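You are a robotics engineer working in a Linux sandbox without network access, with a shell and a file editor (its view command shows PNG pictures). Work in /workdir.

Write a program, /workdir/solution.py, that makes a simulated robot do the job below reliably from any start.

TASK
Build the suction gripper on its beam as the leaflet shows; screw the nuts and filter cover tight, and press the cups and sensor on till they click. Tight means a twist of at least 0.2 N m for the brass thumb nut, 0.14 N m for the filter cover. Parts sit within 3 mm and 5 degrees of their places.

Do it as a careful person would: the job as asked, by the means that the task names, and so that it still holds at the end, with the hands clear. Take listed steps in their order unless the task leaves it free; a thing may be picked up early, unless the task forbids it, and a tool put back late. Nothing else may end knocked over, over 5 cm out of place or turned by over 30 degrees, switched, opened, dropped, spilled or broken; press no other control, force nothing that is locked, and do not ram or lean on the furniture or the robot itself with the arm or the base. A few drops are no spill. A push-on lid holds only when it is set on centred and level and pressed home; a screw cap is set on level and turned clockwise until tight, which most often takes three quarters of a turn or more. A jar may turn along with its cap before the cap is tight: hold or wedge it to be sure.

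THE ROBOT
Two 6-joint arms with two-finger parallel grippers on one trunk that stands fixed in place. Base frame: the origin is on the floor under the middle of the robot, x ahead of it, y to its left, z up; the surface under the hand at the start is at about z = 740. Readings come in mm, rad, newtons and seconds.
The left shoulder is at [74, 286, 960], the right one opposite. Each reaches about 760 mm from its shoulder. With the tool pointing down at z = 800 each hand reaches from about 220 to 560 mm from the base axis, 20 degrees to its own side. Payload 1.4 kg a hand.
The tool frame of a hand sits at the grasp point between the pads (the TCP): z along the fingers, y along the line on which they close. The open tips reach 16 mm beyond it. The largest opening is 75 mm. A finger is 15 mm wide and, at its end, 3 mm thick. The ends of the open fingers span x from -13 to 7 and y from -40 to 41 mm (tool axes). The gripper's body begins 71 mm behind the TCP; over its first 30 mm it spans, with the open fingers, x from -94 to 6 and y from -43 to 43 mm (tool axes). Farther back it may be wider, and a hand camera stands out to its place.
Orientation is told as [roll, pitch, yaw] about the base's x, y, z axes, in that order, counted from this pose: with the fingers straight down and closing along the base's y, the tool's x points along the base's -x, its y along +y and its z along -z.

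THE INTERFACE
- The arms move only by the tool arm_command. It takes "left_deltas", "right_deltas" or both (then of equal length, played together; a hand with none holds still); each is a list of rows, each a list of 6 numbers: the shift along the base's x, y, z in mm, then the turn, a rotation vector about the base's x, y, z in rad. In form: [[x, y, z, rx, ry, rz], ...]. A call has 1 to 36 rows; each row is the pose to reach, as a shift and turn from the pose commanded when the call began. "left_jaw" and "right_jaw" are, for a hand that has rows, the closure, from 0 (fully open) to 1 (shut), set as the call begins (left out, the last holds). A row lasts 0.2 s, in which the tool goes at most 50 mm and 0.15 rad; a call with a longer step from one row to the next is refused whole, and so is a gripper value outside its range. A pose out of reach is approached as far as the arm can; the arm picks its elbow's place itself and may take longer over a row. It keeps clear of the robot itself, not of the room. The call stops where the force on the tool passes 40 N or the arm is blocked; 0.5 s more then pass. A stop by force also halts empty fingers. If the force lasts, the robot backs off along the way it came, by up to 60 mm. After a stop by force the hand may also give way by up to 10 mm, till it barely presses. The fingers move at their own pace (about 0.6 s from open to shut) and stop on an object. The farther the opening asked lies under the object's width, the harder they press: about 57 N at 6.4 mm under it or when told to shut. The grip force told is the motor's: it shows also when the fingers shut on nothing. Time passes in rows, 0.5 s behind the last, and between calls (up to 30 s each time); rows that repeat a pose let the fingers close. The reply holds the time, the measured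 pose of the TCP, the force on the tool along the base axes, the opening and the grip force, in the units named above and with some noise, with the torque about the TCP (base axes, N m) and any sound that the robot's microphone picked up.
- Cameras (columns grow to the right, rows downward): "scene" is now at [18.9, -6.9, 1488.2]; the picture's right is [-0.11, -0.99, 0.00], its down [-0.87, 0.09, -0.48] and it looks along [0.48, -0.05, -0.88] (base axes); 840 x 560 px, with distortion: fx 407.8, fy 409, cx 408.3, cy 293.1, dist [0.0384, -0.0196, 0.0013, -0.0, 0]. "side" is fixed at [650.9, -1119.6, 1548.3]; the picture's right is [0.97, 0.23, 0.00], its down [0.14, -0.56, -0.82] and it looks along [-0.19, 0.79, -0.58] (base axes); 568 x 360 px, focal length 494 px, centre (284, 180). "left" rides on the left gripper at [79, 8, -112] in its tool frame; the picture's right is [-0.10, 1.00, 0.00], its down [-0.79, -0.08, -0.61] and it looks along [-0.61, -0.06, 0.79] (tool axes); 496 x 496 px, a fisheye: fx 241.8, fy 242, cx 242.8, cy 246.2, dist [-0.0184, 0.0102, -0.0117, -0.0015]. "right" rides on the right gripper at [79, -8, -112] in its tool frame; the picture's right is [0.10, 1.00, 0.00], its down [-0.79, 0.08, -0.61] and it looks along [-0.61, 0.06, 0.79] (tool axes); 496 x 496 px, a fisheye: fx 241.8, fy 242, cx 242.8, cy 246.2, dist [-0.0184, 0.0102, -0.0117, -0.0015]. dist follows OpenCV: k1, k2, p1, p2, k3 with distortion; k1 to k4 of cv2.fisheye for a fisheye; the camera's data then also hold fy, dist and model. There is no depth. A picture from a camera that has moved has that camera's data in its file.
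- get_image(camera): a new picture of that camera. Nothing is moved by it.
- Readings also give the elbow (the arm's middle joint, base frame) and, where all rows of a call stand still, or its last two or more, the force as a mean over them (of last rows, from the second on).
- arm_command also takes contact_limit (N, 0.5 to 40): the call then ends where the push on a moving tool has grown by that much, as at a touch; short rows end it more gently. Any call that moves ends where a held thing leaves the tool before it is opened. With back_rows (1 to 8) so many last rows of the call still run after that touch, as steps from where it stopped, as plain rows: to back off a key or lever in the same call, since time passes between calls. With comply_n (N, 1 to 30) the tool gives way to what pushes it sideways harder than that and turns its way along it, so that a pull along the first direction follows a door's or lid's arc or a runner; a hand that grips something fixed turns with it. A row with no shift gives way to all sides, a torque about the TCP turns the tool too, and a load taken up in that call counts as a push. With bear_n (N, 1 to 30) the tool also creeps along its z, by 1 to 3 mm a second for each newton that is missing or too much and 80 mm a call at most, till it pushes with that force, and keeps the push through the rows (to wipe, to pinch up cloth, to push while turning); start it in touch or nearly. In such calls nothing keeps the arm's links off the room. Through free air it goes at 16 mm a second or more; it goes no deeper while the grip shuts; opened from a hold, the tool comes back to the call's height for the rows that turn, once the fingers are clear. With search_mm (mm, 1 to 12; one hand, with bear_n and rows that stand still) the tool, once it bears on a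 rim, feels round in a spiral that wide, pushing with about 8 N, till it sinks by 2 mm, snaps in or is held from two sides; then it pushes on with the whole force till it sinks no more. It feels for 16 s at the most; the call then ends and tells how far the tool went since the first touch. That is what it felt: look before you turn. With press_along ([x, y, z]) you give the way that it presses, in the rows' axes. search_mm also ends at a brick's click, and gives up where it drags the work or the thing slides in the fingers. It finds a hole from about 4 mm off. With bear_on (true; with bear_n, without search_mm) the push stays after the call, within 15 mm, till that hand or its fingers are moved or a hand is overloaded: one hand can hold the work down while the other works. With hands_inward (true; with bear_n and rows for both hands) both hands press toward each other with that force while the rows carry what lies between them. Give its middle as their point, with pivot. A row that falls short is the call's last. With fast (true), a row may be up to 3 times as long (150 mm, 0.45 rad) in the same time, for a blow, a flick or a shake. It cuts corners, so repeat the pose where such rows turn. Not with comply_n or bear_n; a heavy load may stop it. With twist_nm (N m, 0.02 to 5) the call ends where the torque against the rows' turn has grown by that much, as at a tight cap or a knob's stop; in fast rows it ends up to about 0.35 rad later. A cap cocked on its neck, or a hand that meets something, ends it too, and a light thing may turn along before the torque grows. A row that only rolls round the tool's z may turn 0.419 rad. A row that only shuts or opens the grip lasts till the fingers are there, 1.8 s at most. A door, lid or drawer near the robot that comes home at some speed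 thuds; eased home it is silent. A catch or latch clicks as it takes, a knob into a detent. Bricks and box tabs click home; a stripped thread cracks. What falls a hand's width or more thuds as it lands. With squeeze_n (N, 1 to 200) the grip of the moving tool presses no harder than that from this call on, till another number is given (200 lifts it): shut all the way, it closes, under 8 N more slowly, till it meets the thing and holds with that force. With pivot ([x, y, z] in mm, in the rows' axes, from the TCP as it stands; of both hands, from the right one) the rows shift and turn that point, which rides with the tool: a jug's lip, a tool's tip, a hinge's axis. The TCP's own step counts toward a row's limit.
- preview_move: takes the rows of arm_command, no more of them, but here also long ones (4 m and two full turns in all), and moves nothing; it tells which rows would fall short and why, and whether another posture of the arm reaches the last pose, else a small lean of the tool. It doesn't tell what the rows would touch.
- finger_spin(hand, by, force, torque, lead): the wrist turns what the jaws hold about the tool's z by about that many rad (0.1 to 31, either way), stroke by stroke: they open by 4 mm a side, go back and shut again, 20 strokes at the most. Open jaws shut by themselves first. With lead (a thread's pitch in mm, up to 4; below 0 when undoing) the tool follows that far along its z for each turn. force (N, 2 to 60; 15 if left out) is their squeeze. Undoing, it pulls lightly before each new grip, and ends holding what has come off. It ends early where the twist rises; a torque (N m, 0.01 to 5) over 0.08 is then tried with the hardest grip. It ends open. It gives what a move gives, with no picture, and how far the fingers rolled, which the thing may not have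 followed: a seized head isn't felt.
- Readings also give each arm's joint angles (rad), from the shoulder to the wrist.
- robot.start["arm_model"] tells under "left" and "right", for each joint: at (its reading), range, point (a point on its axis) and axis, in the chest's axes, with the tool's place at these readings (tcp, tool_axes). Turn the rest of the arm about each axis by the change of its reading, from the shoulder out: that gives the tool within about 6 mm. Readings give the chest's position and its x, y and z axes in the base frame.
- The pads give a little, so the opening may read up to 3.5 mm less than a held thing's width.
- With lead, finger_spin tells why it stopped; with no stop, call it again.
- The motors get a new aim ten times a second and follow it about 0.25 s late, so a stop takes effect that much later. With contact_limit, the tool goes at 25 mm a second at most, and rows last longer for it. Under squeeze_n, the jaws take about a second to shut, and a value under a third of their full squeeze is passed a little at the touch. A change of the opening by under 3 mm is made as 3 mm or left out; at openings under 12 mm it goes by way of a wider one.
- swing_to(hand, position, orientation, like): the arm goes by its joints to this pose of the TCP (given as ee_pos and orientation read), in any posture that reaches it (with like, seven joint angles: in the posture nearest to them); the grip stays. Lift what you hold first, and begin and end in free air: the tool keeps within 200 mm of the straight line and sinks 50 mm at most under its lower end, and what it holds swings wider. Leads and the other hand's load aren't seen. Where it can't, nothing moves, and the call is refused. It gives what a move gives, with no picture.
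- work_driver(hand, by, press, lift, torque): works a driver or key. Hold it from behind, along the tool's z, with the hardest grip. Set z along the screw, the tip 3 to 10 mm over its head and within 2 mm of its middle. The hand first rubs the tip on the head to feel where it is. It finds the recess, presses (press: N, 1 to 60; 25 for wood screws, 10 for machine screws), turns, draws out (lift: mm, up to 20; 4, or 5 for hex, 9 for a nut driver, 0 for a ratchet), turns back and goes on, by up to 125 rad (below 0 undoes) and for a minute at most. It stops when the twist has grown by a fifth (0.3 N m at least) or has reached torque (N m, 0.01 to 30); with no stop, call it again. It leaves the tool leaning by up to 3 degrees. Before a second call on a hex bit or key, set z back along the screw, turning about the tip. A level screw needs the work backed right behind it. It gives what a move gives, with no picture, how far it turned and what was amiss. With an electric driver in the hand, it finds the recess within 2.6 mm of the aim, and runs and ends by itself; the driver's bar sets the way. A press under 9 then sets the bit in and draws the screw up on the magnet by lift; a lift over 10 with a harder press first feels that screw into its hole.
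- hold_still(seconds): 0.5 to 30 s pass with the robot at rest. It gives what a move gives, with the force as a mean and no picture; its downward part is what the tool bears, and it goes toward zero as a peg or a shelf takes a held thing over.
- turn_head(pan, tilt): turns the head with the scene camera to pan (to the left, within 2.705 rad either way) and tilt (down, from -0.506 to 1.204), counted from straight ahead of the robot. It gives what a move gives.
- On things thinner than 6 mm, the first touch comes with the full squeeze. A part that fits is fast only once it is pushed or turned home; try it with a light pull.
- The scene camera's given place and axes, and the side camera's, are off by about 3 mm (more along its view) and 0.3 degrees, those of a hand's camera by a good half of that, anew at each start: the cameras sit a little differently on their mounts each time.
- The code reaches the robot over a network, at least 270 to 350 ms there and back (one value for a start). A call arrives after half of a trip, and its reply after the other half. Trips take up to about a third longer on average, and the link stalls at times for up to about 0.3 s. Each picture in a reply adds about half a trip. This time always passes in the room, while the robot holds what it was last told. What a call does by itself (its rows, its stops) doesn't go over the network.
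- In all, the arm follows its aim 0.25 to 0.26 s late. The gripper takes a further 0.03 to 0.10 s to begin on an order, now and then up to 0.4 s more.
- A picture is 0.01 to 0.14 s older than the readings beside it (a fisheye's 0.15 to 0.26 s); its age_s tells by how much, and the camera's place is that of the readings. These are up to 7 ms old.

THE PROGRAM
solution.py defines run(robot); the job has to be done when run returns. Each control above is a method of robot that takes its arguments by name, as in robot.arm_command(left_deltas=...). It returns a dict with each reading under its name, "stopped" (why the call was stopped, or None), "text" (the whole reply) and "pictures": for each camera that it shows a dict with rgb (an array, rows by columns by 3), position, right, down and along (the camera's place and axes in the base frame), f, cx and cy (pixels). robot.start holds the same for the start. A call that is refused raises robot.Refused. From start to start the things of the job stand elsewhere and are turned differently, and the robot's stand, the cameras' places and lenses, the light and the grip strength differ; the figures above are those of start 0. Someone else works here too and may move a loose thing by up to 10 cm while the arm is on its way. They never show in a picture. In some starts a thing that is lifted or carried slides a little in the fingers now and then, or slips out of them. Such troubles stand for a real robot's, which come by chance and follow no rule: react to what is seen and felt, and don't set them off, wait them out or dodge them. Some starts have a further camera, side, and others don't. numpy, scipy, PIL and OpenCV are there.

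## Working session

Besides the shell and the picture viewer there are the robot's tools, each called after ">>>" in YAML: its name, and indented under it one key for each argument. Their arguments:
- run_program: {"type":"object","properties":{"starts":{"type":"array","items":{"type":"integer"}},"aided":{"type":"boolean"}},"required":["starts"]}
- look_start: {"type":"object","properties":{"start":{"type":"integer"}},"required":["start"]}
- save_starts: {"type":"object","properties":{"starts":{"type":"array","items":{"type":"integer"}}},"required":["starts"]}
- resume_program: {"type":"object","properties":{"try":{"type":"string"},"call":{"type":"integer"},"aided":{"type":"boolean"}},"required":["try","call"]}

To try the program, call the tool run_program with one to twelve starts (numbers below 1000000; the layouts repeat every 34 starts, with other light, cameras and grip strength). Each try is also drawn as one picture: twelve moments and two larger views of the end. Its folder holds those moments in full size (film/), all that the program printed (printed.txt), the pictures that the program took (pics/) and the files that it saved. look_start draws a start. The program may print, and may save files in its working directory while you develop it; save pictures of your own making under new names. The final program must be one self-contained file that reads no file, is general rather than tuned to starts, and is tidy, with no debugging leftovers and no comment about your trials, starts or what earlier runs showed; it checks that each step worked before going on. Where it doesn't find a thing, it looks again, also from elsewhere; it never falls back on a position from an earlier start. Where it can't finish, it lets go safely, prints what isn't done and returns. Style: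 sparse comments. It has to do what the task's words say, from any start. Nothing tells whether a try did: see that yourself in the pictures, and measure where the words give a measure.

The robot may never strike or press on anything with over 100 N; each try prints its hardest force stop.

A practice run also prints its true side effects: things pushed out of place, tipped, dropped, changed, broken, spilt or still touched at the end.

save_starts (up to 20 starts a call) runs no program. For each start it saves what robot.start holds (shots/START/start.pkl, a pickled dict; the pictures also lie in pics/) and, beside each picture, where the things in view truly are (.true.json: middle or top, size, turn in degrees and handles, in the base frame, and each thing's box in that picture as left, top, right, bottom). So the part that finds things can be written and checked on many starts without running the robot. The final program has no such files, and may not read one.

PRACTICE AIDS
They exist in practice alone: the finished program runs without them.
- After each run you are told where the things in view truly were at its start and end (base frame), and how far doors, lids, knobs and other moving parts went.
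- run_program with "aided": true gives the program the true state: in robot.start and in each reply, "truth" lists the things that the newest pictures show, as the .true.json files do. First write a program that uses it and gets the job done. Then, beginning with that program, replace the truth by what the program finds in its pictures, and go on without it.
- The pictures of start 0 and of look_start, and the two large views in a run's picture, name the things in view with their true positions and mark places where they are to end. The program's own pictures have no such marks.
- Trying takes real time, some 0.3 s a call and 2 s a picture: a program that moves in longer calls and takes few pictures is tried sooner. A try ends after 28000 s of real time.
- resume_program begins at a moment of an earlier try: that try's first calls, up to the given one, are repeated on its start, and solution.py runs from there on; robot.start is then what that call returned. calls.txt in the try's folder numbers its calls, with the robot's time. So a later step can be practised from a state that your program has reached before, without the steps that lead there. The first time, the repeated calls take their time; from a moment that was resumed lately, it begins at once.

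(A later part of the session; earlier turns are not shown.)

```bash
cd /workdir; sed -n 441,880p src/60_job.py
```

```text
        arm, part, way = move.hold.arm, move.raked, rz(move.end_heading)[:, 0]

        def over(height, ahead):
            return self.goal(move._replace(seat=astride(part, move.end_heading)), height, (ahead, 0))

        self.approach(arm, over(0, 0)[:3, 3], move.end_heading, move.end_lean)
        for beyond in (4, 7, 1, 5) if part.kind == "nut" else (1, 4, -2, 2):
            self.travel(arm, over(32, beyond))
            for height in (17, 12):
                self.refit(arm, self.sight(arm), part)
                arm.glide(over(height, beyond), speed=50)
            arm.settle(over(12, beyond), (1.2, 1.5, 2, 0.03), self.hold[:3, 3], 4)
            arm.glide(over(0, beyond), speed=30, free=False)
            arm.settle(over(0, beyond), (2, 2, 1.5, 0.03), self.hold[:3, 3], 1)
            note('rake', beyond, (self.foot - astride(part, move.end_heading).p) @ rz(move.end_heading), arm.force, true_of(part))
            before, landed = part.T, self.foot[2] < astride(part, move.end_heading).p[2] + 2.2
            if landed:
                for ahead in np.linspace(beyond, (move.spot - part.centre[:2]) @ way[:2], 4)[1:]:
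                    arm.glide(over(0, ahead), speed=35, free=False)
                part.T = shifted(part.T, (self.foot - part.centre) * [1, 1, 0] + 3 * way)
                note('raked', self.foot, part.centre, true_of(part))
            part.doubt, part.score, part.inspected = 4.0, 0.0, False
            self.rise(arm, 32)
            view = self.sight(arm)
            if landed and not self.world.absent(view, part, self.fit_loose(arm, view, part)):
                break
            part.T = before
        self.refit(arm, view, part)
        self.recover()

    def shove(self, move):
        """Pushes a part along with the shut fingers, after which it has to be found anew."""
        arm, part = move.arm, move.part
        clear, near = (shifted(move.start, -back * move.start[:3, 2]) for back in (60, 22))
        self.world.shoved.append((part.centre, unit(move.stroke)))
        arm.grip(0, 4, squeeze_n=10)
        self.travel(arm, clear)
        for target in (near, move.start):
            self.look(arm)
            arm.glide(target, speed=40, free=target is near)
        arm.settle(move.start, (1.5, 1.5, 1.5, 0.03), PINCH, 3)
        note('shove from', deg(gap(move.start, arm.tool)), arm.force, true_of(part))
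        self.world.loose.remove(part)
        self.last_seen = part.centre + move.stroke
        arm.glide(shifted(move.start, move.stroke), speed=25, free=False)
        note('shove to', deg(gap(shifted(move.start, move.stroke), arm.tool)), arm.force)
        arm.glide(move.start, clear, speed=50, free=False)

    def goal(self, move, height, offset=(0, 0)):
        """The tool's pose that has the held part over its seat, offset along and across the heading."""
        seat, grip = move.seat, inv(self.hold)
        if seat.kind in ROUND:
            S = pose(rz(move.end_heading - yaw_of(grip)), seat.p)
        else:
            S = min((seat.T @ pose(rz(turn)) for turn in (0, np.pi)), key=lambda S: abs(wrap(yaw_of(S @ grip) - move.end_heading)))
        return shifted(S @ grip, rz(move.end_heading) @ [*offset, height])

    @property
    def foot(self):
        return apply(self.active.tool, self.hold[:3, 3])

    def standing(self, move):
        """The held part's foot from its seat: along the heading, across it and up."""
        return (self.foot - move.seat.p) @ rz(move.end_heading)

    @staticmethod
    def check_lean(move, target, limit):
        """Gives up a hold that has slid far, or so that the arm would have to be stretched out."""
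        slid = heading_and_lean(target)[1] - move.end_lean
        if abs(slid) > limit or (slid < -rad(2.5) and move.hold.arm.reading_for(target)[2] < 0.55):
            raise Moved(f"the {move.part.kind} has turned in the fingers")

    def tap(self, move, offset):
        """Lowers a cup on its pin by the shoulder alone. Returns None if it went on, else what the miss tells."""
        arm, top = move.hold.arm, FEEL["cup"].rise - 0.4
        slant = arm.slant(self.foot)
        for _ in range(4):
            hover = self.goal(move, top + 4, offset + 4 * slant)
            self.check_lean(move, hover, rad(11))
            if tilt_of(self.held.T) > rad(3.5):
                arm.glide(raised(hover, 2), speed=40)
            arm.settle(hover, (0.45, 0.18, 2.0, 0.035), self.hold[:3, 3], 4, slant)
            self.sight(arm, move.seat)
            *over, height = self.standing(move)
            tried = over - slant * (height - top)
            if (abs(tried - offset) < (0.65, 0.27)).all():
                break
        note('hover', offset, tried, self.standing(move), np.degrees(self.held.T[:3, 2] @ rz(move.end_heading))[:2], true_of(self.held))
        heights, axis = [], self.held.T[:3, 2]
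        for depth, limit in ((height - top + 5.5, 4.3), (5.0, 5.6)):
            arm.send(arm.dip_commands(self.foot, depth))
            self.sight(arm, move.seat)
            stand, ray = self.standing(move), (self.foot - (arm.tool @ arm.mount)[:3, 3]) @ rz(move.end_heading)
            level = stand[2] - stand[0] * ray[2] / ray[0]      # errors of range cancel in this
            tipped = (self.held.T[:3, 2] - axis) @ rz(move.end_heading)[:, 0]
            note('TAP', offset, tried, stand, level, np.degrees(self.held.T[:3, 2] @ rz(move.end_heading))[:2], true_of(self.held))
            if level < limit and (tilt_of(self.held.T) > rad(10) or self.held.score < 0.45):
                raise Moved("the cup has slid off its pin")
            if level < limit and norm(stand[:2]) < 3:
                return None
            heights.append(stand[2])
            if level > 6.8 and (stand[2] < top + 1.2 or abs(tipped) > rad(3)):
                break
        side, error = -np.sign(tipped) * (abs(tipped) > rad(3)), top + 3 * abs(tipped) - stand[2]
        if -(4.2 if np.ptp(heights) < 1.2 else 2.5) < error < 2.5 and (level > 6.5 or abs(stand[0]) > 2) and side * error >= 0:
            self.touch(arm, error)
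            tried = tried + (self.standing(move) - stand)[:2]
            note('touched', tried)
        self.lift_off(move)
        return tried, side

    def lift_off(self, move):
        arm = move.hold.arm
        for _ in range(3):
            short = FEEL[move.seat.kind].rise + 3 - self.standing(move)[2]
            if short > 1:
                arm.send(arm.dip_commands(self.foot, -short))
        arm.relax()

    def twirl(self, move, offset):
        """Works the held part onto its pin, drawing it across it. Returns None if it went on, else what the miss tells."""
        arm, kind, feel = move.hold.arm, move.seat.kind, FEEL[move.seat.kind]

        def sunk(height):
            self.sight(arm, move.seat)
            stand, tilt = self.standing(move), tilt_of(self.held.T)
            note('twirl', kind, stand, np.degrees(tilt), arm.force @ rz(move.end_heading), arm.opening, true_of(self.held))
            return stand[2] < height and norm(stand[:2] / (6.0, 3.2)) < 1 and tilt < 0.12

        self.check_lean(move, self.goal(move, 0), rad(14))
        start = offset + [feel.draw / 2 + 0.5, 0]
        arm.glide(self.goal(move, feel.rise + 3.2, start), speed=40)
        for again in (True, False):
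            arm.settle(self.goal(move, feel.rise + 1.8, start), (0.6, 0.35, 0.8, 0.02), self.hold[:3, 3], 5)
            if again:
                self.sight(arm)
        over = self.standing(move)
        note('hover', offset, over, np.degrees(self.held.T[:3, 2] @ rz(move.end_heading))[:2], true_of(self.held))
        arm.twirl(self.goal(move, feel.rise, start), self.foot, 2.3, feel.force, feel.angles, feel.draw)
        note('read', self.standing(move))
        if not sunk(feel.rise - feel.drop):
            tried = (over + self.standing(move))[:2] / 2
            self.rise(arm, max(feel.rise + 4 - self.standing(move)[2], 4))
            return (offset + tried) / 2, 0
        if kind in ("cross arm", "filter", "sensor"):
            self.lower(move)
            if not sunk(LOOSE_HEIGHT[kind] + 1):
                raise Trouble(f"the {kind} does not go down its pin")
        return None

    def lower(self, move):
        """Pushes the held part down its pin, and works it to and fro where it catches."""
        arm, kind = move.hold.arm, move.seat.kind
        if kind == "cross arm":
            arm.push([self.goal(move, 9)], self.foot, 4)
        for sway, forces in ((0, (4, 7)), (3, (4, 7)), (5, (7, 12))):
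            if sway:
                height, ways = self.standing(move)[2] + 1, np.array([(1, 0), (-1, 0), (0, 0), (0, 0.6), (0, -0.6), (0, 0)])
                arm.push([self.goal(move, height, sway * way) for way in ways], self.foot, 2)
            for force in forces:
                arm.push([self.goal(move, 0)], self.foot, force)
                note('push', sway, self.standing(move), arm.force @ rz(move.end_heading))
            if self.standing(move)[2] < LOOSE_HEIGHT[kind]:
                return

    def insert(self, move):
        """Feels the held part onto its pin and lets it go there."""
        arm, seat, kind = move.hold.arm, move.seat, move.seat.kind
        seat.T, snaps, clear = seat.home, arm.snaps, 29 if kind == "cover" else FEEL[kind].rise
        self.approach(arm, seat.p, move.end_heading, move.end_lean)
        self.travel(arm, self.goal(move, clear + 14))
        self.check_base(self.sight(arm, seat), seat)
        if kind in ("cover", "cup"):
            arm.glide(self.goal(move, clear + 4.5, (0.8, 0)), speed=40)
            self.sight(arm, seat)
        if kind == "cover":
            arm.settle(self.goal(move, clear + 3), (0.8, 0.8, 1.5, 0.02), self.hold[:3, 3])
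        bias = self.bias.setdefault((arm.name, kind), np.array([1.0 if kind == "sensor" else 0.2, 0]))
        offset = self.bias.get((arm.name, seat), bias)
        search = Search(offset, *CAPTURE.get(kind, ((2.0, 0.8), (2.0, 1.3))))
        for _ in range(14 if kind == "cup" else 10):
            missed = self.tap(move, offset) if kind == "cup" else self.twirl(move, offset)
            if missed is None:
                break
            search.miss(*missed)
            offset = search.aim()
            self.bias[arm.name, seat] = (bias + offset) / 2 + [0.3 * missed[1], 0]
        else:
            del self.bias[arm.name, seat]
            raise Trouble(f"the {kind} does not find its pin")
        bias += 0.3 * (offset - bias)
        clicked = kind == "sensor" and (arm.snaps > snaps or arm.snap_down(self.foot, rz(move.end_heading)[:, 0]))
        self.release(arm, self.handle.width + 12)
        seat.T, seat.filled = raised(seat.home, {"nut": 6, "cover": 6, "cup": 1.5, "sensor": 1.5 * (not clicked)}.get(kind, 0)), True
        self.rise(arm, 32)
        height = self.measure(arm, seat)
        if height is None or height > LOOSE_HEIGHT[kind] or tilt_of(seat.T) > (0.06 if kind == "cross arm" else 0.2):
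            self.examine(seat)
        if clicked or kind in ("cross arm", "filter"):
            seat.T, seat.fast = seat.home, True

    def check_base(self, view, seat):
        """Makes sure that what a nut or the cover is to hold down is still there."""
        for base in self.world.fitted if seat.kind in TIGHT and view.score else ():
            if norm(base.p[:2] - seat.p[:2]) < 5 and not base.tries:
                fit = view.fit([base], self.world.around(base) + [self.held], [1, 1, 1, 0.01, 0.01, 0.03], (4, 3, 2))
                note('  base', base.kind, fit.score, int(fit.count), deg(fit.x))
                if fit.score < 0.2 and fit.count > 40:
                    base.fast, base.tries = False, 1
                    raise Moved(f"the {base.kind} is in doubt")

    def examine(self, seat):
        """Looks at a doubtful part from all sides, and counts it loose or lost unless it sits on its seat."""
        views, others, tried = self.inspect(seat.p), self.world.around(seat), []
        for height in (0, 4, 8, FEEL[seat.kind].rise):
            part = Part(seat.kind, raised(seat.home, height))
            spread = [1.0, 1.0, 2.0, 0.05, 0.05, 1e-4 if seat.kind in ROUND else 0.04]
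            locate(views, part, others, spread, (5, 3, 2))
            tried.append((locate(views, part, others, spread, (3, 2)), part))
        score, part = max(tried, key=lambda t: t[0])
        off = gap(seat.home, part.T)
        note('examine', seat.kind, score, deg(off))
        if score > 0.35 and off[2] < LOOSE_HEIGHT[seat.kind] and norm(off[:2]) < 2.5 and tilt_of(part.T) < 0.22 and seat.tries < 7:
            seat.T = part.T
            return
        seat.filled, seat.tries, seat.T, self.last_seen = False, 0, seat.home, seat.p
        if score > 0.35:
            part.inspected = True
            self.world.loose.append(part)
        else:
            self.look_closer(views)
        raise Trouble(f"the {seat.kind} does not sit on its seat")

    def confirm(self, seat):
        self.examine(seat)
        seat.T, seat.fast = seat.home, True

    def screw(self, seat):
        handle = HANDLES[seat.kind][0]
        opening, home = handle.width + 13, seat.home[:3, 3]
        arm, lean, first, last = Planner(self.world, self.arms).sweep(seat, opening)
        sweep, middle, feed = first - last, (first + last) / 2, (1.0 if seat.kind == "nut" else 1.6) / (2 * np.pi)
        note('screw', seat.kind, arm.name, np.degrees([lean, first, last]))

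        def at(heading):
            return grasp_pose(home + UP * (height + handle.point[2]), heading, lean)

        def turn(to, opening, wait, force=0.0, **options):
            heading = middle + wrap(yaw_of(arm.tool) - middle)
            reply = arm.stroke(at(heading), home, to - heading, opening, wait, force, **options)
            return reply["stopped"], wrap(yaw_of(arm.tool) - middle) + middle - heading

        def measured():
            arm.grip(opening, 3)
            found = self.measure(arm, seat)
            if found is None:
                self.rise(arm, 35)
                self.examine(seat)
            return np.clip(seat.p[2] - home[2], 0, 9)

        height, budget = np.clip(seat.p[2] - home[2], 0, 9), 12 * 2 * np.pi
        self.approach(arm, home, middle, lean)
        self.travel(arm, raised(at(first), 35), opening)
        height = measured()
        arm.glide(at(first), speed=50)
        arm.settle(at(first), point=GRIP)
        unseen = 0.0
        while budget > 0:
            stopped, angle = turn(last, 0, 5, 3 * (height > 4.5), squeeze_n=20, twist_nm=0.15)
            note('stroke', np.degrees(angle), (apply(arm.tool, GRIP) - home) @ rz(middle), arm.force, arm.twist_about(home), arm.opening, height)
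            budget, unseen, height = budget - sweep, unseen - angle, max(height + feed * angle, 0)
            if stopped or unseen > (2.5 if height > 4.5 else 7):
                arm.relax()
                height, unseen = measured(), 0.0
            if stopped and height > 2.5:
                turn(middle, opening, 1)
                turn(first, 0, 5, squeeze_n=20)
            elif stopped:
                turn(min(middle + rad(25), first), opening, 1)
                arm.settle(at(yaw_of(arm.tool)), (0.7, 0.7, 1, 0.03), GRIP)
                seat.fast = self.tighten(arm, home, 1.5 * TIGHT[seat.kind] + 0.13 + 0.15 * np.sin(abs(lean)))
                arm.relax()
                if seat.fast:
                    break
            turn(first, opening, 3)
        arm.grip(opening, 3)
        self.rise(arm, 32)
        height = self.measure(arm, seat)
        seat.fast = seat.fast and height is not None and height < 2.5
        if not seat.fast:
            self.examine(seat)
            raise Trouble(f"the {seat.kind} is not tight")
        seat.T = seat.home

    @staticmethod
    def tighten(arm, centre, torque):
        """Turns in small steps with the hardest grip. Returns whether the torque was reached."""
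        arm.grip(0, 6, squeeze_n=200)
        start, twists = arm.tool, [0]
        for angle in rad(np.arange(4, 49, 4)):
            reply = arm.send(arm.commands_for([turned(start, -angle, centre)])[0] * 4)
            twists.append(arm.twist_about(centre))
            note('  tighten', np.degrees([angle, yaw_of(arm.tool) - yaw_of(start)]), twists[-1], arm.force, arm.opening)
            if reply["stopped"] or np.mean(twists[-2:]) > torque or twists[-1] > torque + 0.1:
                return not reply["stopped"]
        return False

    def press(self, seat):
        """Presses a part home with the shut fingers."""
        top = seat.shape.hull[:, 2].max()
        arm, heading, lean = Planner(self.world, self.arms).stance(seat.home[:3, 3] + UP * top, seat)
        note('press', seat.kind, arm.name, np.degrees([heading, lean]))
        ahead, seat.tries = (0.5, -1, 2, -2)[seat.tries % 4], seat.tries + 1

        def above(height):
            point = np.r_[seat.home[:2, 3], seat.p[2] + top + height] + rz(heading)[:, 0] * ahead
            return grasp_pose(point, heading, lean, TIP)

        if seat.tries > 1:
            self.approach(arm, seat.p, heading, lean)
        self.travel(arm, above(18))
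        arm.grip(0, 4, squeeze_n=10)
        self.look(arm)
        arm.glide(above(3), speed=40)
        arm.settle(above(2), (0.8, 0.6, 1, 0.03), TIP)
        note('above', (apply(arm.tool, TIP) - seat.home[:3, 3]) @ rz(heading), seat.p[2] - seat.home[2, 3])
        arm.send(arm.dip_commands(apply(arm.tool, TIP), 6))
        note('touch', (apply(arm.tool, TIP) - seat.home[:3, 3]) @ rz(heading))
        outward = unit((seat.p - seat.parent.p) * [1, 1, 0]) if seat.kind == "cup" else rz(heading)[:, 0]
        seat.fast = arm.snap_down(apply(arm.tool, TIP), outward)
        self.rise(arm, 20)
        arm.grip(50, 3)
        seat.T = seat.home
        height = self.measure(arm, seat)
        note('pressed', seat.fast, height, true_of(seat))
        if not seat.fast or height is None:
            seat.fast = False
            self.examine(seat)
            raise Trouble(f"the {seat.kind} did not click")
        seat.T = seat.home

    # ---- the whole

    def step(self, kind):
        """Does the next thing toward fitting all parts of a kind."""
        unfinished = [seat for seat in self.world.fitted if not seat.fast]
        if not unfinished:
            self.find_missing(kind)
        for part in self.world.loose:
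            if not unfinished or part.centre[2] > TABLE + BEAM_TOP:
                move = Planner(self.world, self.arms).freeing(part)
                if move.part:
                    return self.carry_out(move)
        for seat in unfinished:
            return (self.screw if seat.kind in TIGHT else self.press if seat.kind in SNAPPING else self.confirm)(seat)
        parts = [part for part in self.world.loose if part.kind == kind]
        if not parts:
            raise Trouble(f"no {kind} was found")
        move = Planner(self.world, self.arms).next_move(kind)
        if move.part is None:
            self.lose(parts[0])
        return self.carry_out(move)

    def carry_out(self, move):
        note('=====', describe(move))
        if isinstance(move, Shove):
            return self.shove(move)
        self.pick(move)
        return (self.rake if move.raked else self.insert if move.seat else self.put)(move)

    def recover(self):
        """Lifts the hand clear and sets down what it still holds."""
        arm = self.active
        arm.unsettle(0.08)
        if platform_gap(apply(arm.tool, hand_cloud(arm.name, round(arm.opening)))).min() < 12:
            arm.send([arm.reading_for(shifted(arm.tool, [15, 0, 25]))] * 4)
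        arm.relax()
        height = np.clip(900 - arm.tool[2, 3], 2, 30)
        try:
            self.rise(arm, height)
        except Trouble:
            self.last_seen, self.held = arm.tool[:3, 3], None
            arm.grip(min(arm.opening + 12, 75))
            self.rise(arm, height)
        if self.held:
            self.sight(arm)
            move = Planner(self.world, self.arms).unloading(arm, self.held, self.handle)
            if move.part is None:
                raise Trouble(f"no place for the {self.held.kind}")
            note('===== unload', describe(move))
            self.put(move)

    def build(self):
        self.begin()
        steps, setbacks, shaken = Counter(), Counter(), False
        while shaken or not all(seat.fast for seat in self.world.seats):
            kind = next((seat.kind for seat in self.world.seats if not seat.fast), "sensor")
            steps[kind], self.attempt = steps[kind] + 1, None
            checkpoint(self, shaken)
            if steps[kind] > 70 + 14 * NEEDED[kind] or setbacks[kind] > 22 + 3 * NEEDED[kind]:
                raise Trouble(f"the {kind} takes too many tries")
            try:
                if shaken:
                    self.recover()
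                else:
                    self.step(kind)
                shaken = False
            except Exception as trouble:
                note('TROUBLE', repr(trouble), '' if isinstance(trouble, Trouble) else 'CRASH ' + traceback.format_exc())
                setbacks[kind], shaken = setbacks[kind] + 1, True
                if self.attempt and not isinstance(trouble, Moved):
                    self.attempt[0].failures.append(self.attempt[1])

    def withdraw(self):
        """Lets go of anything held, low over the table, and takes the hands away."""
        for _ in range(3):
            try:
                if self.held:
                    self.recover()
                for arm in list(self.unparked):
                    self.park(arm)
                return
            except Exception:
                continue


def run(robot):
    robot = tap(robot)
    job = Job(robot)
    job = restored(job)
    try:
        job.build()
    except Exception as trouble:
        note('STOP', traceback.format_exc())
        print("Stopped:", trouble)
    job.withdraw()
    left = [seat.kind for seat in job.world.seats if not seat.fast] if job.world else list(NEEDED)
    print("Not done: " + ", ".join(left) if left else "The suction gripper is built.")
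```

```bash
cd /workdir; cat src/40_world.py; python3 build.py; python3 dev/lint.py dev/prog.py
```

```text
# ---------------------------------------------------------------- the table

CELL = 2.5
GRID = np.stack(np.meshgrid(np.arange(100, 1020, CELL), np.arange(-620, 620, CELL), indexing="ij"), -1)
REACH = np.array([norm(GRID - shoulder(hand)[:2], axis=-1) for hand in SIDE])
OTHER, WOOD, GREY, GOLD, RED, BLUE = range(6)
KINDS_BY_TINT = {BLUE: ["cross arm"], GOLD: ["nut", "sensor"], RED: ["cup"], GREY: ["cover", "filter"]}
TILTS = {"nut": (45, 90, 135), "cup": (80,), "filter": (90,), "cover": (90,)}
SLIDES = (0, -12, 12, -24, 24, -36, 36)     # a cross arm's picture fits nearly as well when slid along its length


def cells(X):
    ij = np.clip(np.round((X[..., :2] - GRID[0, 0]) / CELL).astype(int), 0, np.array(GRID.shape[:2]) - 1)
    return ij[..., 0], ij[..., 1]


def platform_gap(X):
    return np.hypot(np.maximum(X[..., 0] - PLATFORM[0], 0), np.maximum(X[..., 2] - PLATFORM[1], 0))


def disc(radius):
    n = int(radius / CELL + 0.5)
    return (np.hypot(*np.mgrid[-n:n + 1, -n:n + 1]) * CELL <= radius + 0.5).astype(np.uint8)


def tint_of(colour):
    r, g, b = np.moveaxis(colour, -1, 0)
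    rules = [(r > 1.6 * g + 4, RED), (b > 1.5 * r + 6, BLUE), ((g > 1.6 * b + 4) & (r > g), GOLD),
             (b > 0.84 * r, GREY), (g > 70, WOOD)]
    return np.select(*zip(*rules), OTHER).astype(np.uint8)


class Level:
    """What some views show at each cell of a level, apart from the bodies already known."""

    def __init__(self, views, height, area, known, top):
        self.views, self.area = views, area
        self.points = np.c_[GRID[area], np.full(area.sum(), TABLE + height)]
        self.tints, self.greens, self.weights = [], [], []
        for view in views:
            uv = np.zeros(GRID.shape)
            uv[area] = view.project(self.points)
            colour = sample(view.image, uv)[area]
            self.tints.append(tint_of(colour))
            self.greens.append(colour[:, 1].copy())
            D = self.points - view.eye
            far, ground = norm(D, axis=1), self.points - D * (height - 1) / D[:, 2:]
            self.weights.append(view.shows(self.points) * np.minimum(280 / far, 1.4)**3 * (far < 560) * top[cells(ground)])
        self.doubt = 0.02 + 0.12 * sum(self.weights)
        self.explain(known)

    def explain(self, bodies):
        for view, tints, greens, weights in zip(self.views, self.tints, self.greens, self.weights):
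            k = np.flatnonzero(weights)
            D = self.points[k] - view.eye
            depth, colour, who = cast(bodies, view.eye, unit(D))
            k, far, depth, colour = (a[who != -1] for a in (k, norm(D, axis=1), depth, colour))
            alike = (tints[k] != GREY) | ((greens[k] > 0.58 * colour[:, 1]) & (greens[k] < 1.25 * colour[:, 1]))
            weights[k[(depth < far) | ((tint_of(colour) == tints[k]) & alike)]] = 0

    def share(self, tint):
        votes = np.zeros(self.area.shape, np.float32)
        votes[self.area] = sum(w * (t == tint) for t, w in zip(self.tints, self.weights)) / (sum(self.weights) + self.doubt)
        return votes


def find_rectangle(votes, width, length, yaws, rim=8):
    """The rectangle that stands out best from its rim: how well, and its pose on the table."""
    n = int((np.hypot(width, length) / 2 + rim) / CELL) + 1
    spots, best = np.moveaxis(np.mgrid[-n:n + 1, -n:n + 1], 0, -1) * CELL, (-1, None)
    for yaw in yaws:
        out = (abs(spots @ rz(yaw)[:2, :2]) - [width / 2, length / 2]).max(-1)
        inner = np.clip(0.5 - out / CELL, 0, 1)
        ring = np.clip(0.5 - (out - rim) / CELL, 0, 1) - inner
        merit = cv2.filter2D(votes, -1, inner / inner.sum() - 0.7 * ring / ring.sum(), borderType=cv2.BORDER_CONSTANT)
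        ij = np.unravel_index(merit.argmax(), merit.shape)
        if merit[ij] > best[0]:
            best = merit[ij], pose(rz(yaw), (*GRID[ij], TABLE))
    return best


def draw(heights, body):
    """Raises a height map to the top of each of the body's solids."""
    for solid in body.shape.solids:
        X = apply(body.T, solid.hull)
        lo, hi = cells(X.min(0) - CELL), cells(X.max(0) + CELL)
        patch = heights[lo[0]:hi[0] + 1, lo[1]:hi[1] + 1]
        outline = cv2.convexHull(np.round((X[:, :2] - GRID[lo])[:, ::-1] / CELL * 16).astype(np.int32))
        inside = cv2.fillConvexPoly(np.zeros(patch.shape, np.uint8), outline, 1, shift=4) > 0
        patch[inside] = np.maximum(patch[inside], X[:, 2].max())


class World:
    def __init__(self, beam):
        self.beam, self.seats = beam, seats_on(beam)
        self.plates, self.leaflet, self.loose = [], [], []
        self.blobs, self.vacated, self.shoved = [], [], []
        self.top, self.wall = np.ones(GRID.shape[:2], bool), np.inf

    @property
    def fitted(self):
        return [seat for seat in self.seats if seat.filled]

    @property
    def bars(self):
        return [seat for seat in self.fitted if seat.kind == "cross arm"]

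    @property
    def marks(self):
        """The things whose places are known best."""
        return [self.beam] + [seat for seat in self.seats if seat.fast and seat.kind in ("cross arm", "nut")]

    def bodies(self, *without):
        return [b for b in [self.beam] + self.plates + self.leaflet + self.loose + self.fitted if b not in without]

    def around(self, body, reach=150):
        return [b for b in self.bodies(body) if norm(b.centre - body.centre) < b.shape.radius + body.shape.radius + reach]

    def missing(self, kind):
        return max(NEEDED[kind] - sum(p.kind == kind for p in self.loose + self.fitted), 0)

    def ground(self):
        """Heights of the table, the robot's own platform and the leaflet."""
        heights = np.where(GRID[..., 0] < PLATFORM[0], PLATFORM[1], TABLE).astype(np.float32)
        heights[GRID[..., 0] < 108] = 1000
        for body in self.leaflet:
            foot = (GRID - body.p[:2]) @ rz(yaw_of(body.T))[:2, :2]
            under = (foot[..., 0] > -3) & (abs(foot[..., 1]) < body.shape.hull[:, 1].max() + 3)
            heights[under] += np.minimum((foot[under, 0] + 3) * np.tan(LEAFLET_SLOPE), 270)
        return heights

    def map_table(self, views):
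        """Finds the table's top, the leaflet and the plates."""
        everywhere = np.ones(GRID.shape[:2], bool)
        level = Level(views, 1, everywhere, [self.beam], everywhere)
        wood, grey = level.share(WOOD), level.share(GREY)
        _, labels, stats, _ = cv2.connectedComponentsWithStats(cv2.erode((wood > 0.5).astype(np.uint8), disc(4)))
        outline = cv2.findNonZero((labels == 1 + stats[1:, cv2.CC_STAT_AREA].argmax()).astype(np.uint8))
        self.wall = GRID[0, outline[..., 0].max(), 1] + 2 * CELL
        outline = np.round(cv2.boxPoints(cv2.minAreaRect(outline))).astype(np.int32)
        self.top = cv2.dilate(cv2.fillConvexPoly(np.zeros(wood.shape, np.uint8), outline, 1), disc(4)) > 0
        foot = np.minimum(np.roll(grey, -2, 0), np.roll(wood, 3, 0)) * (abs(GRID[..., 0] - self.beam.p[0] - 150) < 120)
        merit, T = find_rectangle(foot, 8, 420, rad(np.arange(-20, 20.1, 0.5)))
        note('leaflet',merit,T[:3,3])
        self.leaflet = [Body(LEAFLET, T @ pose(ry(-LEAFLET_SLOPE), (-4, 0, 0)))] if merit > 0.25 else []
        votes, self.plates = Level(views, PLATE_TOP, self.top, [self.beam] + self.leaflet, self.top).share(GREY), []
        for shape in PLATES:
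            merit, T = find_rectangle(votes, *np.ptp(shape.hull, axis=0)[:2], rad(np.arange(0, 180, 3)))
            if merit > 0.5:
                plate = Body(shape, T)
                locate(self.best_views(views, plate.centre, 4), plate, self.bodies(), [2, 2, 0.01, 1e-4, 1e-4, 0.03], (4, 3, 2))
                self.plates.append(plate)
                footprint = np.zeros_like(votes)
                draw(footprint, plate)
                votes[footprint > 0] = 0

    def best_views(self, views, point, count):
        """The nearest views with a free sight of the point, from different sides."""
        ring = point + corners((-12, 12), (-12, 12), (0, 8))
        known, ranked, chosen = self.bodies(), [], []
        for view in views:
            far = norm(ring - view.eye, axis=1)
            clear = view.shows(ring) & (cast(known, view.eye, unit(ring - view.eye))[0] > far - 10)
            if clear.mean() > 0.6:
                ranked.append((clear.mean()**2 / far.mean(), view))
        while ranked and len(chosen) < count:
            ranked.sort(key=lambda r: r[0])
            chosen.append(ranked.pop()[1])
            way = unit(chosen[-1].eye - point)
            ranked = [(w * min(1, 0.55 + 0.6 * norm(unit(v.eye - point) - way)), v) for w, v in ranked]
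        return chosen

    def resting(self, kind, R, xy, floor=0):
        """A part turned by R with its middle over xy: on the table or a plate, or on a higher floor."""
        shape = SHAPES[kind]
        on_plate = any(p.shape.distance(apply(inv(p.T), [[*xy, TABLE + 4]]))[0] < 0 for p in self.plates)
        z = TABLE + (floor or PLATE_TOP * on_plate) - (shape.hull @ R[2]).min()
        return Part(kind, pose(R, (*(xy - R[:2] @ shape.centre), z)))

    def guesses(self, kind, xy, yaw, usual, floor):
        """Ways in which a part may rest, each with the spread of its fit."""
        flat, turning, free = [5, 5, 0.01, 1e-4, 1e-4, 1e-4], [5, 5, 0.01, 1e-4, 1e-4, 0.2], [5, 5, 2, 0.15, 0.15, 0.25]
        ways = [rz(a) for a in np.arange(12) * np.pi / 6]
        if kind == "cross arm" and usual:
            return [(self.resting(kind, rz(yaw), xy + slide * rz(yaw)[:2, 1], floor), turning) for slide in SLIDES]
        if kind == "cross arm":
            turns = [(rz(yaw) @ ry(rad(a)), free) for a in (90, -90, 110, -110)]
        elif kind == "sensor":
            faces = (ry(np.pi / 2), np.eye(3), rx(np.pi)) if usual else (rx(np.pi / 2),)
            turns = [(R @ face, turning) for face in faces for R in ways[:6 if abs(face[2, 2]) > 0.5 else 12]]
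        elif usual:
            turns = [(np.eye(3), flat)] + [(rx(np.pi), flat)] * (kind in ("nut", "cup"))
        else:
            turns = [(R @ ry(rad(a)), free) for a in TILTS[kind] for R in ways] + [(rx(np.pi), flat)] * (kind == "cover")
        return [(self.resting(kind, R, xy, floor), spread) for R, spread in turns]

    def identify(self, views, kinds, xy, yaw, floor):
        """The kind and pose that best explain the edges round a spot: score and part."""
        views = self.best_views(views, np.r_[xy, TABLE + floor + 12], 3)
        others = [b for b in self.bodies() if norm(b.centre[:2] - xy) < b.shape.radius + 150]
        best = (0.0, None)
        for usual in (True, False):
            for kind in kinds if best[0] < 0.7 else ():
                tried = [(locate(views[:1], part, others, spread, (6, 4, 3, 2)), part, spread)
                         for part, spread in self.guesses(kind, xy, yaw, usual, floor)]
                for _, part, spread in sorted(tried, key=lambda t: -t[0])[:6]:
                    locate(views[::-1], part, others, spread, (4, 3, 2))
                    score = locate(views, part, others, np.minimum(spread, [1, 1, 1, 0.05, 0.05, 0.05]), (3, 2))
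                    score -= 0.1 * (not usual or part.T[2, 2] < -0.9) + 0.06 * max(abs(self.support_gap(part, others)) - 1.5, 0)
                    best = max(best, (score, part), key=lambda b: b[0])
        if best[1] and best[1].kind == "sensor" and sum(seam(view, best[1]) for view in views) < -0.03:
            best[1].T = best[1].flipped.T
        return best

    @staticmethod
    def support_gap(part, others):
        """How far a part floats over what is under and round it; below 0 where it overlaps."""
        X = apply(part.T, np.vstack([part.shape.hull, part.shape.centre]))
        return min([X[:, 2].min() - TABLE] + [b.shape.distance(apply(inv(b.T), X)).min() for b in others])

    def search(self, views):
        """Adds the parts that the views show and that are not yet known, on the table and on the work."""
        (taken, work), self.blobs = np.zeros((2, *self.top.shape), np.float32), []
        for body in self.leaflet:
            draw(taken, body)
        draw(work, self.beam)
        top = cv2.erode(self.top.astype(np.uint8), disc(3)) > 0
        area = top & (cv2.dilate(taken, disc(6)) == 0) & (work == 0) & (REACH.min(0) < 740)
        for body in self.bars:
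            draw(work, body)
        found = self.search_level(Level(views, 12, area, self.bodies(), top), KINDS_BY_TINT)
        if self.missing("filter") or self.missing("cover"):
            found += self.search_level(Level(views, 22, area, self.bodies(), top), [GREY])
        for floor in (BEAM_TOP, BEAM_TOP - BAR_FOOT + BAR_TOP) if self.bars else ():
            area = cv2.dilate((abs(work - TABLE - floor) < 1).astype(np.uint8), disc(8)) > 0
            tints = [tint for tint in (GOLD, RED) if any(map(self.missing, KINDS_BY_TINT[tint]))]
            found += self.search_level(Level(views, floor + 9, area, self.bodies(), top), tints, floor) if tints else []
        return found

    def search_level(self, level, tints, floor=0):
        taken, spot, found = np.zeros(GRID.shape[:2], np.float32), disc(7), []
        for part in self.loose:
            draw(taken, part)
        for tint in tints:
            kinds, untried = KINDS_BY_TINT[tint], (cv2.dilate(taken, disc(4)) == 0).astype(np.float32)
            for _ in range(NEEDED[kinds[0]] + (9 if tint == GREY else 5)):
                votes = level.share(tint) * untried
                dense = cv2.filter2D(votes, -1, spot / spot.sum())
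                if dense.max() < (0.4 if tint == GREY else 0.5) or (tint == GREY and not any(map(self.missing, kinds))):
                    break
                if tint == BLUE:
                    merit, T = find_rectangle(votes, 22, 140, rad(np.arange(0, 180, 6)))
                    xy, yaw = T[:2, 3], yaw_of(T)
                    if merit < 0.3:
                        break
                else:
                    xy, yaw = GRID[np.unravel_index(dense.argmax(), dense.shape)], 0.0
                    for _ in range(4):
                        w = (votes > 0.6 * dense.max()) * (norm(GRID - xy, axis=-1) < 24) + 1e-12
                        xy = np.tensordot(w, GRID, 2) / w.sum()
                score, part = self.identify(level.views, kinds, xy, yaw, floor)
                note('  blob', kinds, floor, xy, float(dense.max()), score, part and (part.kind, part.centre.round(1), round(np.degrees(tilt_of(part.T)))))
                untried[norm(GRID - xy, axis=-1) < 20] = 0
                if part and score + 0.4 * dense.max() > (0.62 if self.missing(part.kind) and not floor else 0.75):
                    part.score = score
                    self.loose.append(part)
                    found.append(part)
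                    level.explain([part])
                else:
                    self.blobs.append((score + 0.4 * dense.max(), kinds, xy))
        return found

    def suspects(self):
        """Spots of the right colour for a missing part at which the last search made out nothing."""
        blobs = sorted(self.blobs, key=lambda blob: -blob[0])
        return [xy for merit, kinds, xy in blobs if merit > 0.33 and any(map(self.missing, kinds))]

    def absent(self, view, part, fit):
        """Whether a view shows plainly that the part is not where it was."""
        if fit.count < 15 or fit.score > 0.4:
            return False
        points = apply(fit.D @ part.T, part.shape.centre + 0.6 * (part.shape.edges(UP)[0] - part.shape.centre))
        points = points[view.shows(points)]
        _, colour, who = cast([part.moved(fit.D)] + self.around(part), view.eye, unit(points - view.eye))
        if (who == 0).sum() < 20:
            return False
        seen = sample(view.image, view.project(points[who == 0])[None])[0]
        glare = seen[:, 1] > 1.2 * COLOUR["table"][1]
        agree = np.mean(glare | (tint_of(seen) == tint_of(colour[who == 0])))
        note('   absent?', part.kind, part.centre, fit.score, fit.count, agree)
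        return agree < (0.7 if fit.score < 0.08 else 0.5)

    def recheck(self, view, point, without):
        """Forgets the parts near a point that have been moved, and returns them."""
        near = [p for p in self.loose if p is not without and norm(p.centre - point) < 130 + p.shape.radius
                and not any(norm(p.centre - place) < 6 for place in self.vacated)]
        spread = [2.5, 2.5, 1.0, 1e-4, 1e-4, 0.03]
        gone = [p for p in near if self.absent(view, p, view.fit([p], self.around(p), spread, (5, 3, 2), p.centre))]
        self.loose = [p for p in self.loose if p not in gone]
        self.vacated += [p.centre for p in gone]
        return gone
unused globals ['guarded', 'my_start', 'overlay']
unused methods []
stored, never read []
unknown attrs ['MARGINS', 'OFFSETS', 'STEP', '__dict__']
long lines 17 lines 2886
```

```bash
cd /workdir; grep -n "blob" runs/049_start*/log.txt | awk '{print}' | grep -E "filter', 'array|filter'|180" | tail -30 | cut -c1-220; cat dev/hook.py; cat dev/x/full.py; awk 'length>130 {print FILENAME":"FNR": "length}' src/*.py
```

```text
runs/049_start12/log.txt:40:  30   65.3   blob ['cover', 'filter'] 0 [ 725.59 -196.17] 0.75 0.09 ('filter', array([ 727.5, -196.6,  748.4]), 90)
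runs/049_start12/log.txt:41:  30   65.3   blob ['cover', 'filter'] 0 [528.09 -37.79] 0.51 0.18 ('filter', array([528.7, -32.3, 751.1]), 0)
runs/049_start12/log.txt:42:  30   65.3   blob ['cover', 'filter'] 0 [ 661.49 -412.59] 0.47 0.02 ('filter', array([ 661.3, -413.1,  751.1]), 0)
runs/049_start12/log.txt:43:  30   65.3   blob ['cover', 'filter'] 0 [512.98 167.39] 0.44 0.09 ('filter', array([513. , 165.3, 751. ]), 0)
runs/049_start12/log.txt:44:  30   65.3   blob ['cover', 'filter'] 0 [518.94 -39.62] 0.69 0.62 ('filter', array([520.4, -39.9, 751. ]), 0)
runs/049_start3/log.txt:38:  30   63.1   blob ['cover', 'filter'] 0 [430.54 -59.61] 0.78 0.88 ('cover', array([426.8, -61.3, 757.7]), 0)
runs/049_start3/log.txt:39:  30   63.1   blob ['cover', 'filter'] 0 [ 752.13 -413.75] 0.69 0.03 ('filter', array([ 752.4, -413.8,  751.1]), 0)
runs/049_start3/log.txt:40:  30   63.1   blob ['cover', 'filter'] 0 [ 709.07 -416.16] 0.68 0.05 ('filter', array([ 708.5, -417.2,  751.1]), 0)
runs/049_start3/log.txt:41:  30   63.1   blob ['cover', 'filter'] 0 [ 640.52 -274.79] 0.68 0.2 ('filter', array([ 636.2, -270.5,  747.7]), 93)
runs/049_start3/log.txt:42:  30   63.1   blob ['cover', 'filter'] 0 [ 781.25 -413.75] 0.6 0.06 ('filter', array([ 780.3, -415.3,  751.1]), 0)
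runs/049_start3/log.txt:43:  30   63.1   blob ['cover', 'filter'] 0 [236.27 192.8 ] 0.51 0.15 ('filter', array([231.9, 191.6, 751.1]), 0)
runs/049_start3/log.txt:44:  30   63.1   blob ['cover', 'filter'] 0 [236.25 235.61] 0.45 0.09 ('filter', array([230.4, 234.7, 751. ]), 0)
runs/049_start3/log.txt:45:  30   63.1   blob ['cover', 'filter'] 0 [325.79 418.96] 0.43 0.11 ('filter', array([323.6, 416.2, 751. ]), 0)
runs/049_start3/log.txt:46:  30   63.1   blob ['cover', 'filter'] 0 [359.94 393.39] 0.42 0.11 ('filter', array([361.5, 393.4, 751. ]), 0)
runs/049_start3/log.txt:47:  30   63.1   blob ['cover', 'filter'] 0 [340.29  48.73] 0.41 0.08 ('filter', array([339.5,  50.9, 751.1]), 0)
runs/049_start3/log.txt:48:  30   63.1   blob ['cover', 'filter'] 0 [ 630.37 -271.76] 0.8 0.67 ('filter', array([ 631.6, -272.3,  751. ]), 0)
runs/049_start4/log.txt:38:  30   63.9   blob ['cover', 'filter'] 0 [ 536.91 -274.75] 0.88 0.54 ('filter', array([ 538.4, -274.6,  747.4]), 90)
runs/049_start4/log.txt:39:  30   63.9   blob ['cover', 'filter'] 0 [ 724.11 -228.37] 0.87 0.34 ('cover', array([ 714.5, -226.9,  754.3]), 93)
runs/049_start4/log.txt:48:  43  115.3   blob ['cover', 'filter'] 0 [ 537.5  -274.35] 0.87 0.58 ('filter', array([ 538.4, -274.5,  747.5]), 88)
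runs/049_start4/log.txt:52:  49  129.8   blob ['cover', 'filter'] 0 [ 716.97 -229.37] 0.82 0.66 ('cover', array([ 711.9, -229.3,  757.7]), 0)
runs/049_start4/log.txt:215: 267  555.4   blob ['nut', 'sensor'] 0 [ 317.5  -350.14] 0.53 0.39 ('nut', array([ 316.2, -349.6,  747. ]), 180)
runs/049_start4/log.txt:236: 301  660.4   blob ['nut', 'sensor'] 0 [ 312.84 -348.97] 0.5 0.36 ('nut', array([ 313.6, -349.1,  747. ]), 180)
runs/049_start4/log.txt:237: 301  660.4   blob ['cover', 'filter'] 0 [497.64 -27.32] 0.88 0.65 ('cover', array([495.2, -20.4, 757.7]), 0)
runs/049_start5/log.txt:38:  30   62.7   blob ['cover', 'filter'] 0 [ 284.59 -314.75] 0.87 0.87 ('cover', array([ 283.9, -313.2,  757.7]), 0)
runs/049_start5/log.txt:39:  30   62.7   blob ['cover', 'filter'] 0 [584.46 -31.08] 0.51 0.58 ('filter', array([577.2, -32.7, 751. ]), 0)
runs/049_start5/log.txt:75:  74  180.9   blob ['cross arm'] 0 [422.5 162.5] 0.89 0.77 ('cross arm', array([422.5, 164.9, 763.4]), 0)
runs/049_start5/log.txt:248: 321  698.5   blob ['cover', 'filter'] 0 [ 692.77 -397.1 ] 0.81 0.02 ('filter', array([ 693.5, -396.7,  751. ]), 0)
runs/049_start5/log.txt:249: 321  698.5   blob ['cover', 'filter'] 0 [ 734.84 -397.85] 0.8 0.03 ('filter', array([ 735.6, -397.4,  751. ]), 0)
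runs/049_start5/log.txt:250: 321  698.5   blob ['cover', 'filter'] 0 [ 773.8 -396.5] 0.79 0.01 ('filter', array([ 774.3, -396.1,  751. ]), 0)
runs/049_start5/log.txt:251: 321  698.5   blob ['cover', 'filter'] 0 [596.21   9.62] 0.57 0.47 ('filter', array([596.6,   9.6, 751.1]), 0)

# ======== development hook
import pickle,sys,time,traceback
np.set_printoptions(precision=2,suppress=True,linewidth=200)
LOG=open('log.txt','a',buffering=1) if os.path.basename(os.getcwd())[:3].isdigit() else sys.stdout
class Tap:
    def __init__(s,robot,n=0):
        s.r=robot;s.start=robot.start;s.Refused=robot.Refused;s.n=n;s.t=0;s.truth=robot.start.get('truth');s.f=open('calls.pkl','wb')
        pickle.dump(('start',{},dict(robot.start)),s.f)
    def __getattr__(s,name):
        if name.startswith('__'): raise AttributeError(name)
        def call(**kw):
            r=getattr(s.r,name)(**kw);s.n+=1;s.t=r.get('t',s.t);s.truth=r.get('truth',s.truth)
            pickle.dump((name,kw,dict(r)),s.f);s.f.flush()
            extra=[f'{k}={v}' for k,v in r.items() if v is not None and not k.startswith(('left_','right_','chest','head')) and 'joints allow' not in k and k not in('t','text','pictures','truth','stops so far')]
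            if extra and name!='get_image': note('   !',*extra)
            return r
        return call
    def __reduce__(s): return (int,())
TAP=[None]
def note(*a):
    t=TAP[0];print(f'{t.n:4d} {t.t:6.1f}' if t else '',*[np.round(x,2) if isinstance(x,(float,np.ndarray)) else x for x in a],file=LOG)
def overlay(view,bodies,others=(),k=2):
    im=cv2.resize((255*np.clip(view.image[:,:,::-1]/255.,0,1)**.9).astype(np.uint8),None,fx=k,fy=k,interpolation=cv2.INTER_CUBIC)
    for b in bodies:
        P,G,g,w=view.outline([b],[o for o in list(bodies)+list(others) if o is not b])
        if not len(P): continue
        uv,n=view.lens.across(inv(view.C),P,G);d,q=match(view.image,uv,n,g,2.5)
        for u,a,c in zip(uv,d,q): cv2.circle(im,tuple(np.round(k*(u+.5)-.5).astype(int)),1 if k>2 else 0,(0,255,0) if c>0 and abs(a)<.7 else (0,255,255) if c>0 else (0,0,255),-1)
    return im[::-1,::-1].copy() if view.lens.fisheye else im
def snap(tag,view,bodies=(),others=()):
    os.makedirs('v',exist_ok=True);im=view.image;view.image=np.clip(im,0,400).astype(np.float16)
    pickle.dump((view,[b.T for b in bodies],[b.shape for b in bodies],[Body(b.shape,b.T) for b in others]),open(f'v/{TAP[0].n:04d}_{tag.replace(" ","_")}.pkl','wb'));view.image=im
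def deg(x): return np.r_[x[:3],np.degrees(x[3:])]
def guarded(robot):
    import traceback
    try: run(robot)
    except Exception as e:
        traceback.print_exc(file=LOG);print('EXC',repr(e)[:200])
NAMES={'blue cross arm':'cross arm','white filter element':'filter','brass thumb nut':'nut','red suction cup':'cup'}
RESUME=None
def tap(robot):
    TAP[0]=Tap(robot);return TAP[0]
def restored(job):
    if not RESUME: return job
    j,n=pickle.load(open('/workdir/runs/'+RESUME,'rb'));j.robot=job.robot;job.robot.n=n;j.begin=lambda:None
    for a in j.arms: a.robot=job.robot
    for p in j.world.loose+j.world.seats: p.shape=SHAPES[p.kind]
    upgrade_job(j)
    return j
def checkpoint(job,shaken):
    if shaken: return
    job.__dict__.pop('begin',None);os.makedirs('ck',exist_ok=True)
    pickle.dump((job,TAP[0].n),open(f'ck/{TAP[0].n}.pkl','wb'));note('checkpoint','cpu',round(time.process_time()))
def true_of(b):
    T=[t for t in TAP[0].truth or [] if norm(np.array(t['centre'][:2])-b.centre[:2])<15 and NAMES.get(t['name'])==b.kind]
    return [(t['centre'],t['tilt'],t['yaw'],t['foot_top_z']) for t in T]
def describe(m):
    if isinstance(m,Shove): return f'SHOVE {m.cost:.1f} {m.part.kind} at {m.part.centre.round()} tilt {np.degrees(tilt_of(m.part.T)):.0f} {m.arm.name} axis {m.start[:3,2]} y {m.start[:3,1]} tip {apply(m.start,PINCH).round()} stroke {m.stroke.round()}'
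    return ('RAKE %s %s '%(m.raked.kind,m.raked.centre[:2].round()) if m.raked else '')+f"{m.cost:5.1f} {m.part.kind:9s} at {m.part.centre[:2].round()} tilt {np.degrees(tilt_of(m.part.T)):.0f} {m.hold.arm.name} h{m.hold.handle.point,m.hold.handle.axis,m.hold.handle.lift}{' PINCH %.0f'%np.degrees(m.hold.handle.roll) if m.hold.handle.reach!=GRIP else ''} o{m.hold.opening:.0f} pick({np.degrees(wrap(m.heading)):.0f},{np.degrees(m.lean):.0f}) -> {'SEAT '+str(m.seat.p[:2].round()) if m.seat else m.spot.round()} ({np.degrees(wrap(m.end_heading)):.0f},{np.degrees(m.end_lean):.0f})"
def upgrade_job(j):
    j.__dict__.setdefault('attempt',None);j.world.__dict__.setdefault('blobs',[]);j.world.__dict__.setdefault('vacated',[]);j.world.__dict__.setdefault('shoved',[])
    for a in j.arms: a.__dict__.setdefault('failures',[])
    for p in j.world.loose+j.world.seats: p.__dict__.setdefault('inspected',False);p.__dict__.setdefault('score',1.0)
def my_start():
    b=os.path.basename(os.getcwd());return int(b.split('start')[1].split('_')[0]) if 'start' in b else int(os.environ.get('START',0))

T0=time.time();_ck=checkpoint
def checkpoint(job,shaken):
    _ck(job,shaken)
    if time.time()-T0>85*60: note('END by time');raise Trouble('time')
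src/10_vision.py:60: 132
src/30_arm.py:189: 134
src/30_arm.py:308: 136
src/40_world.py:264: 155
src/50_plan.py:54: 135
src/50_plan.py:203: 131
src/50_plan.py:371: 132
src/50_plan.py:382: 140
src/50_plan.py:391: 132
src/60_job.py:283: 131
src/60_job.py:290: 131
src/60_job.py:495: 131
src/60_job.py:528: 136
src/60_job.py:536: 131
src/60_job.py:634: 133
src/60_job.py:663: 131
src/60_job.py:710: 145
```

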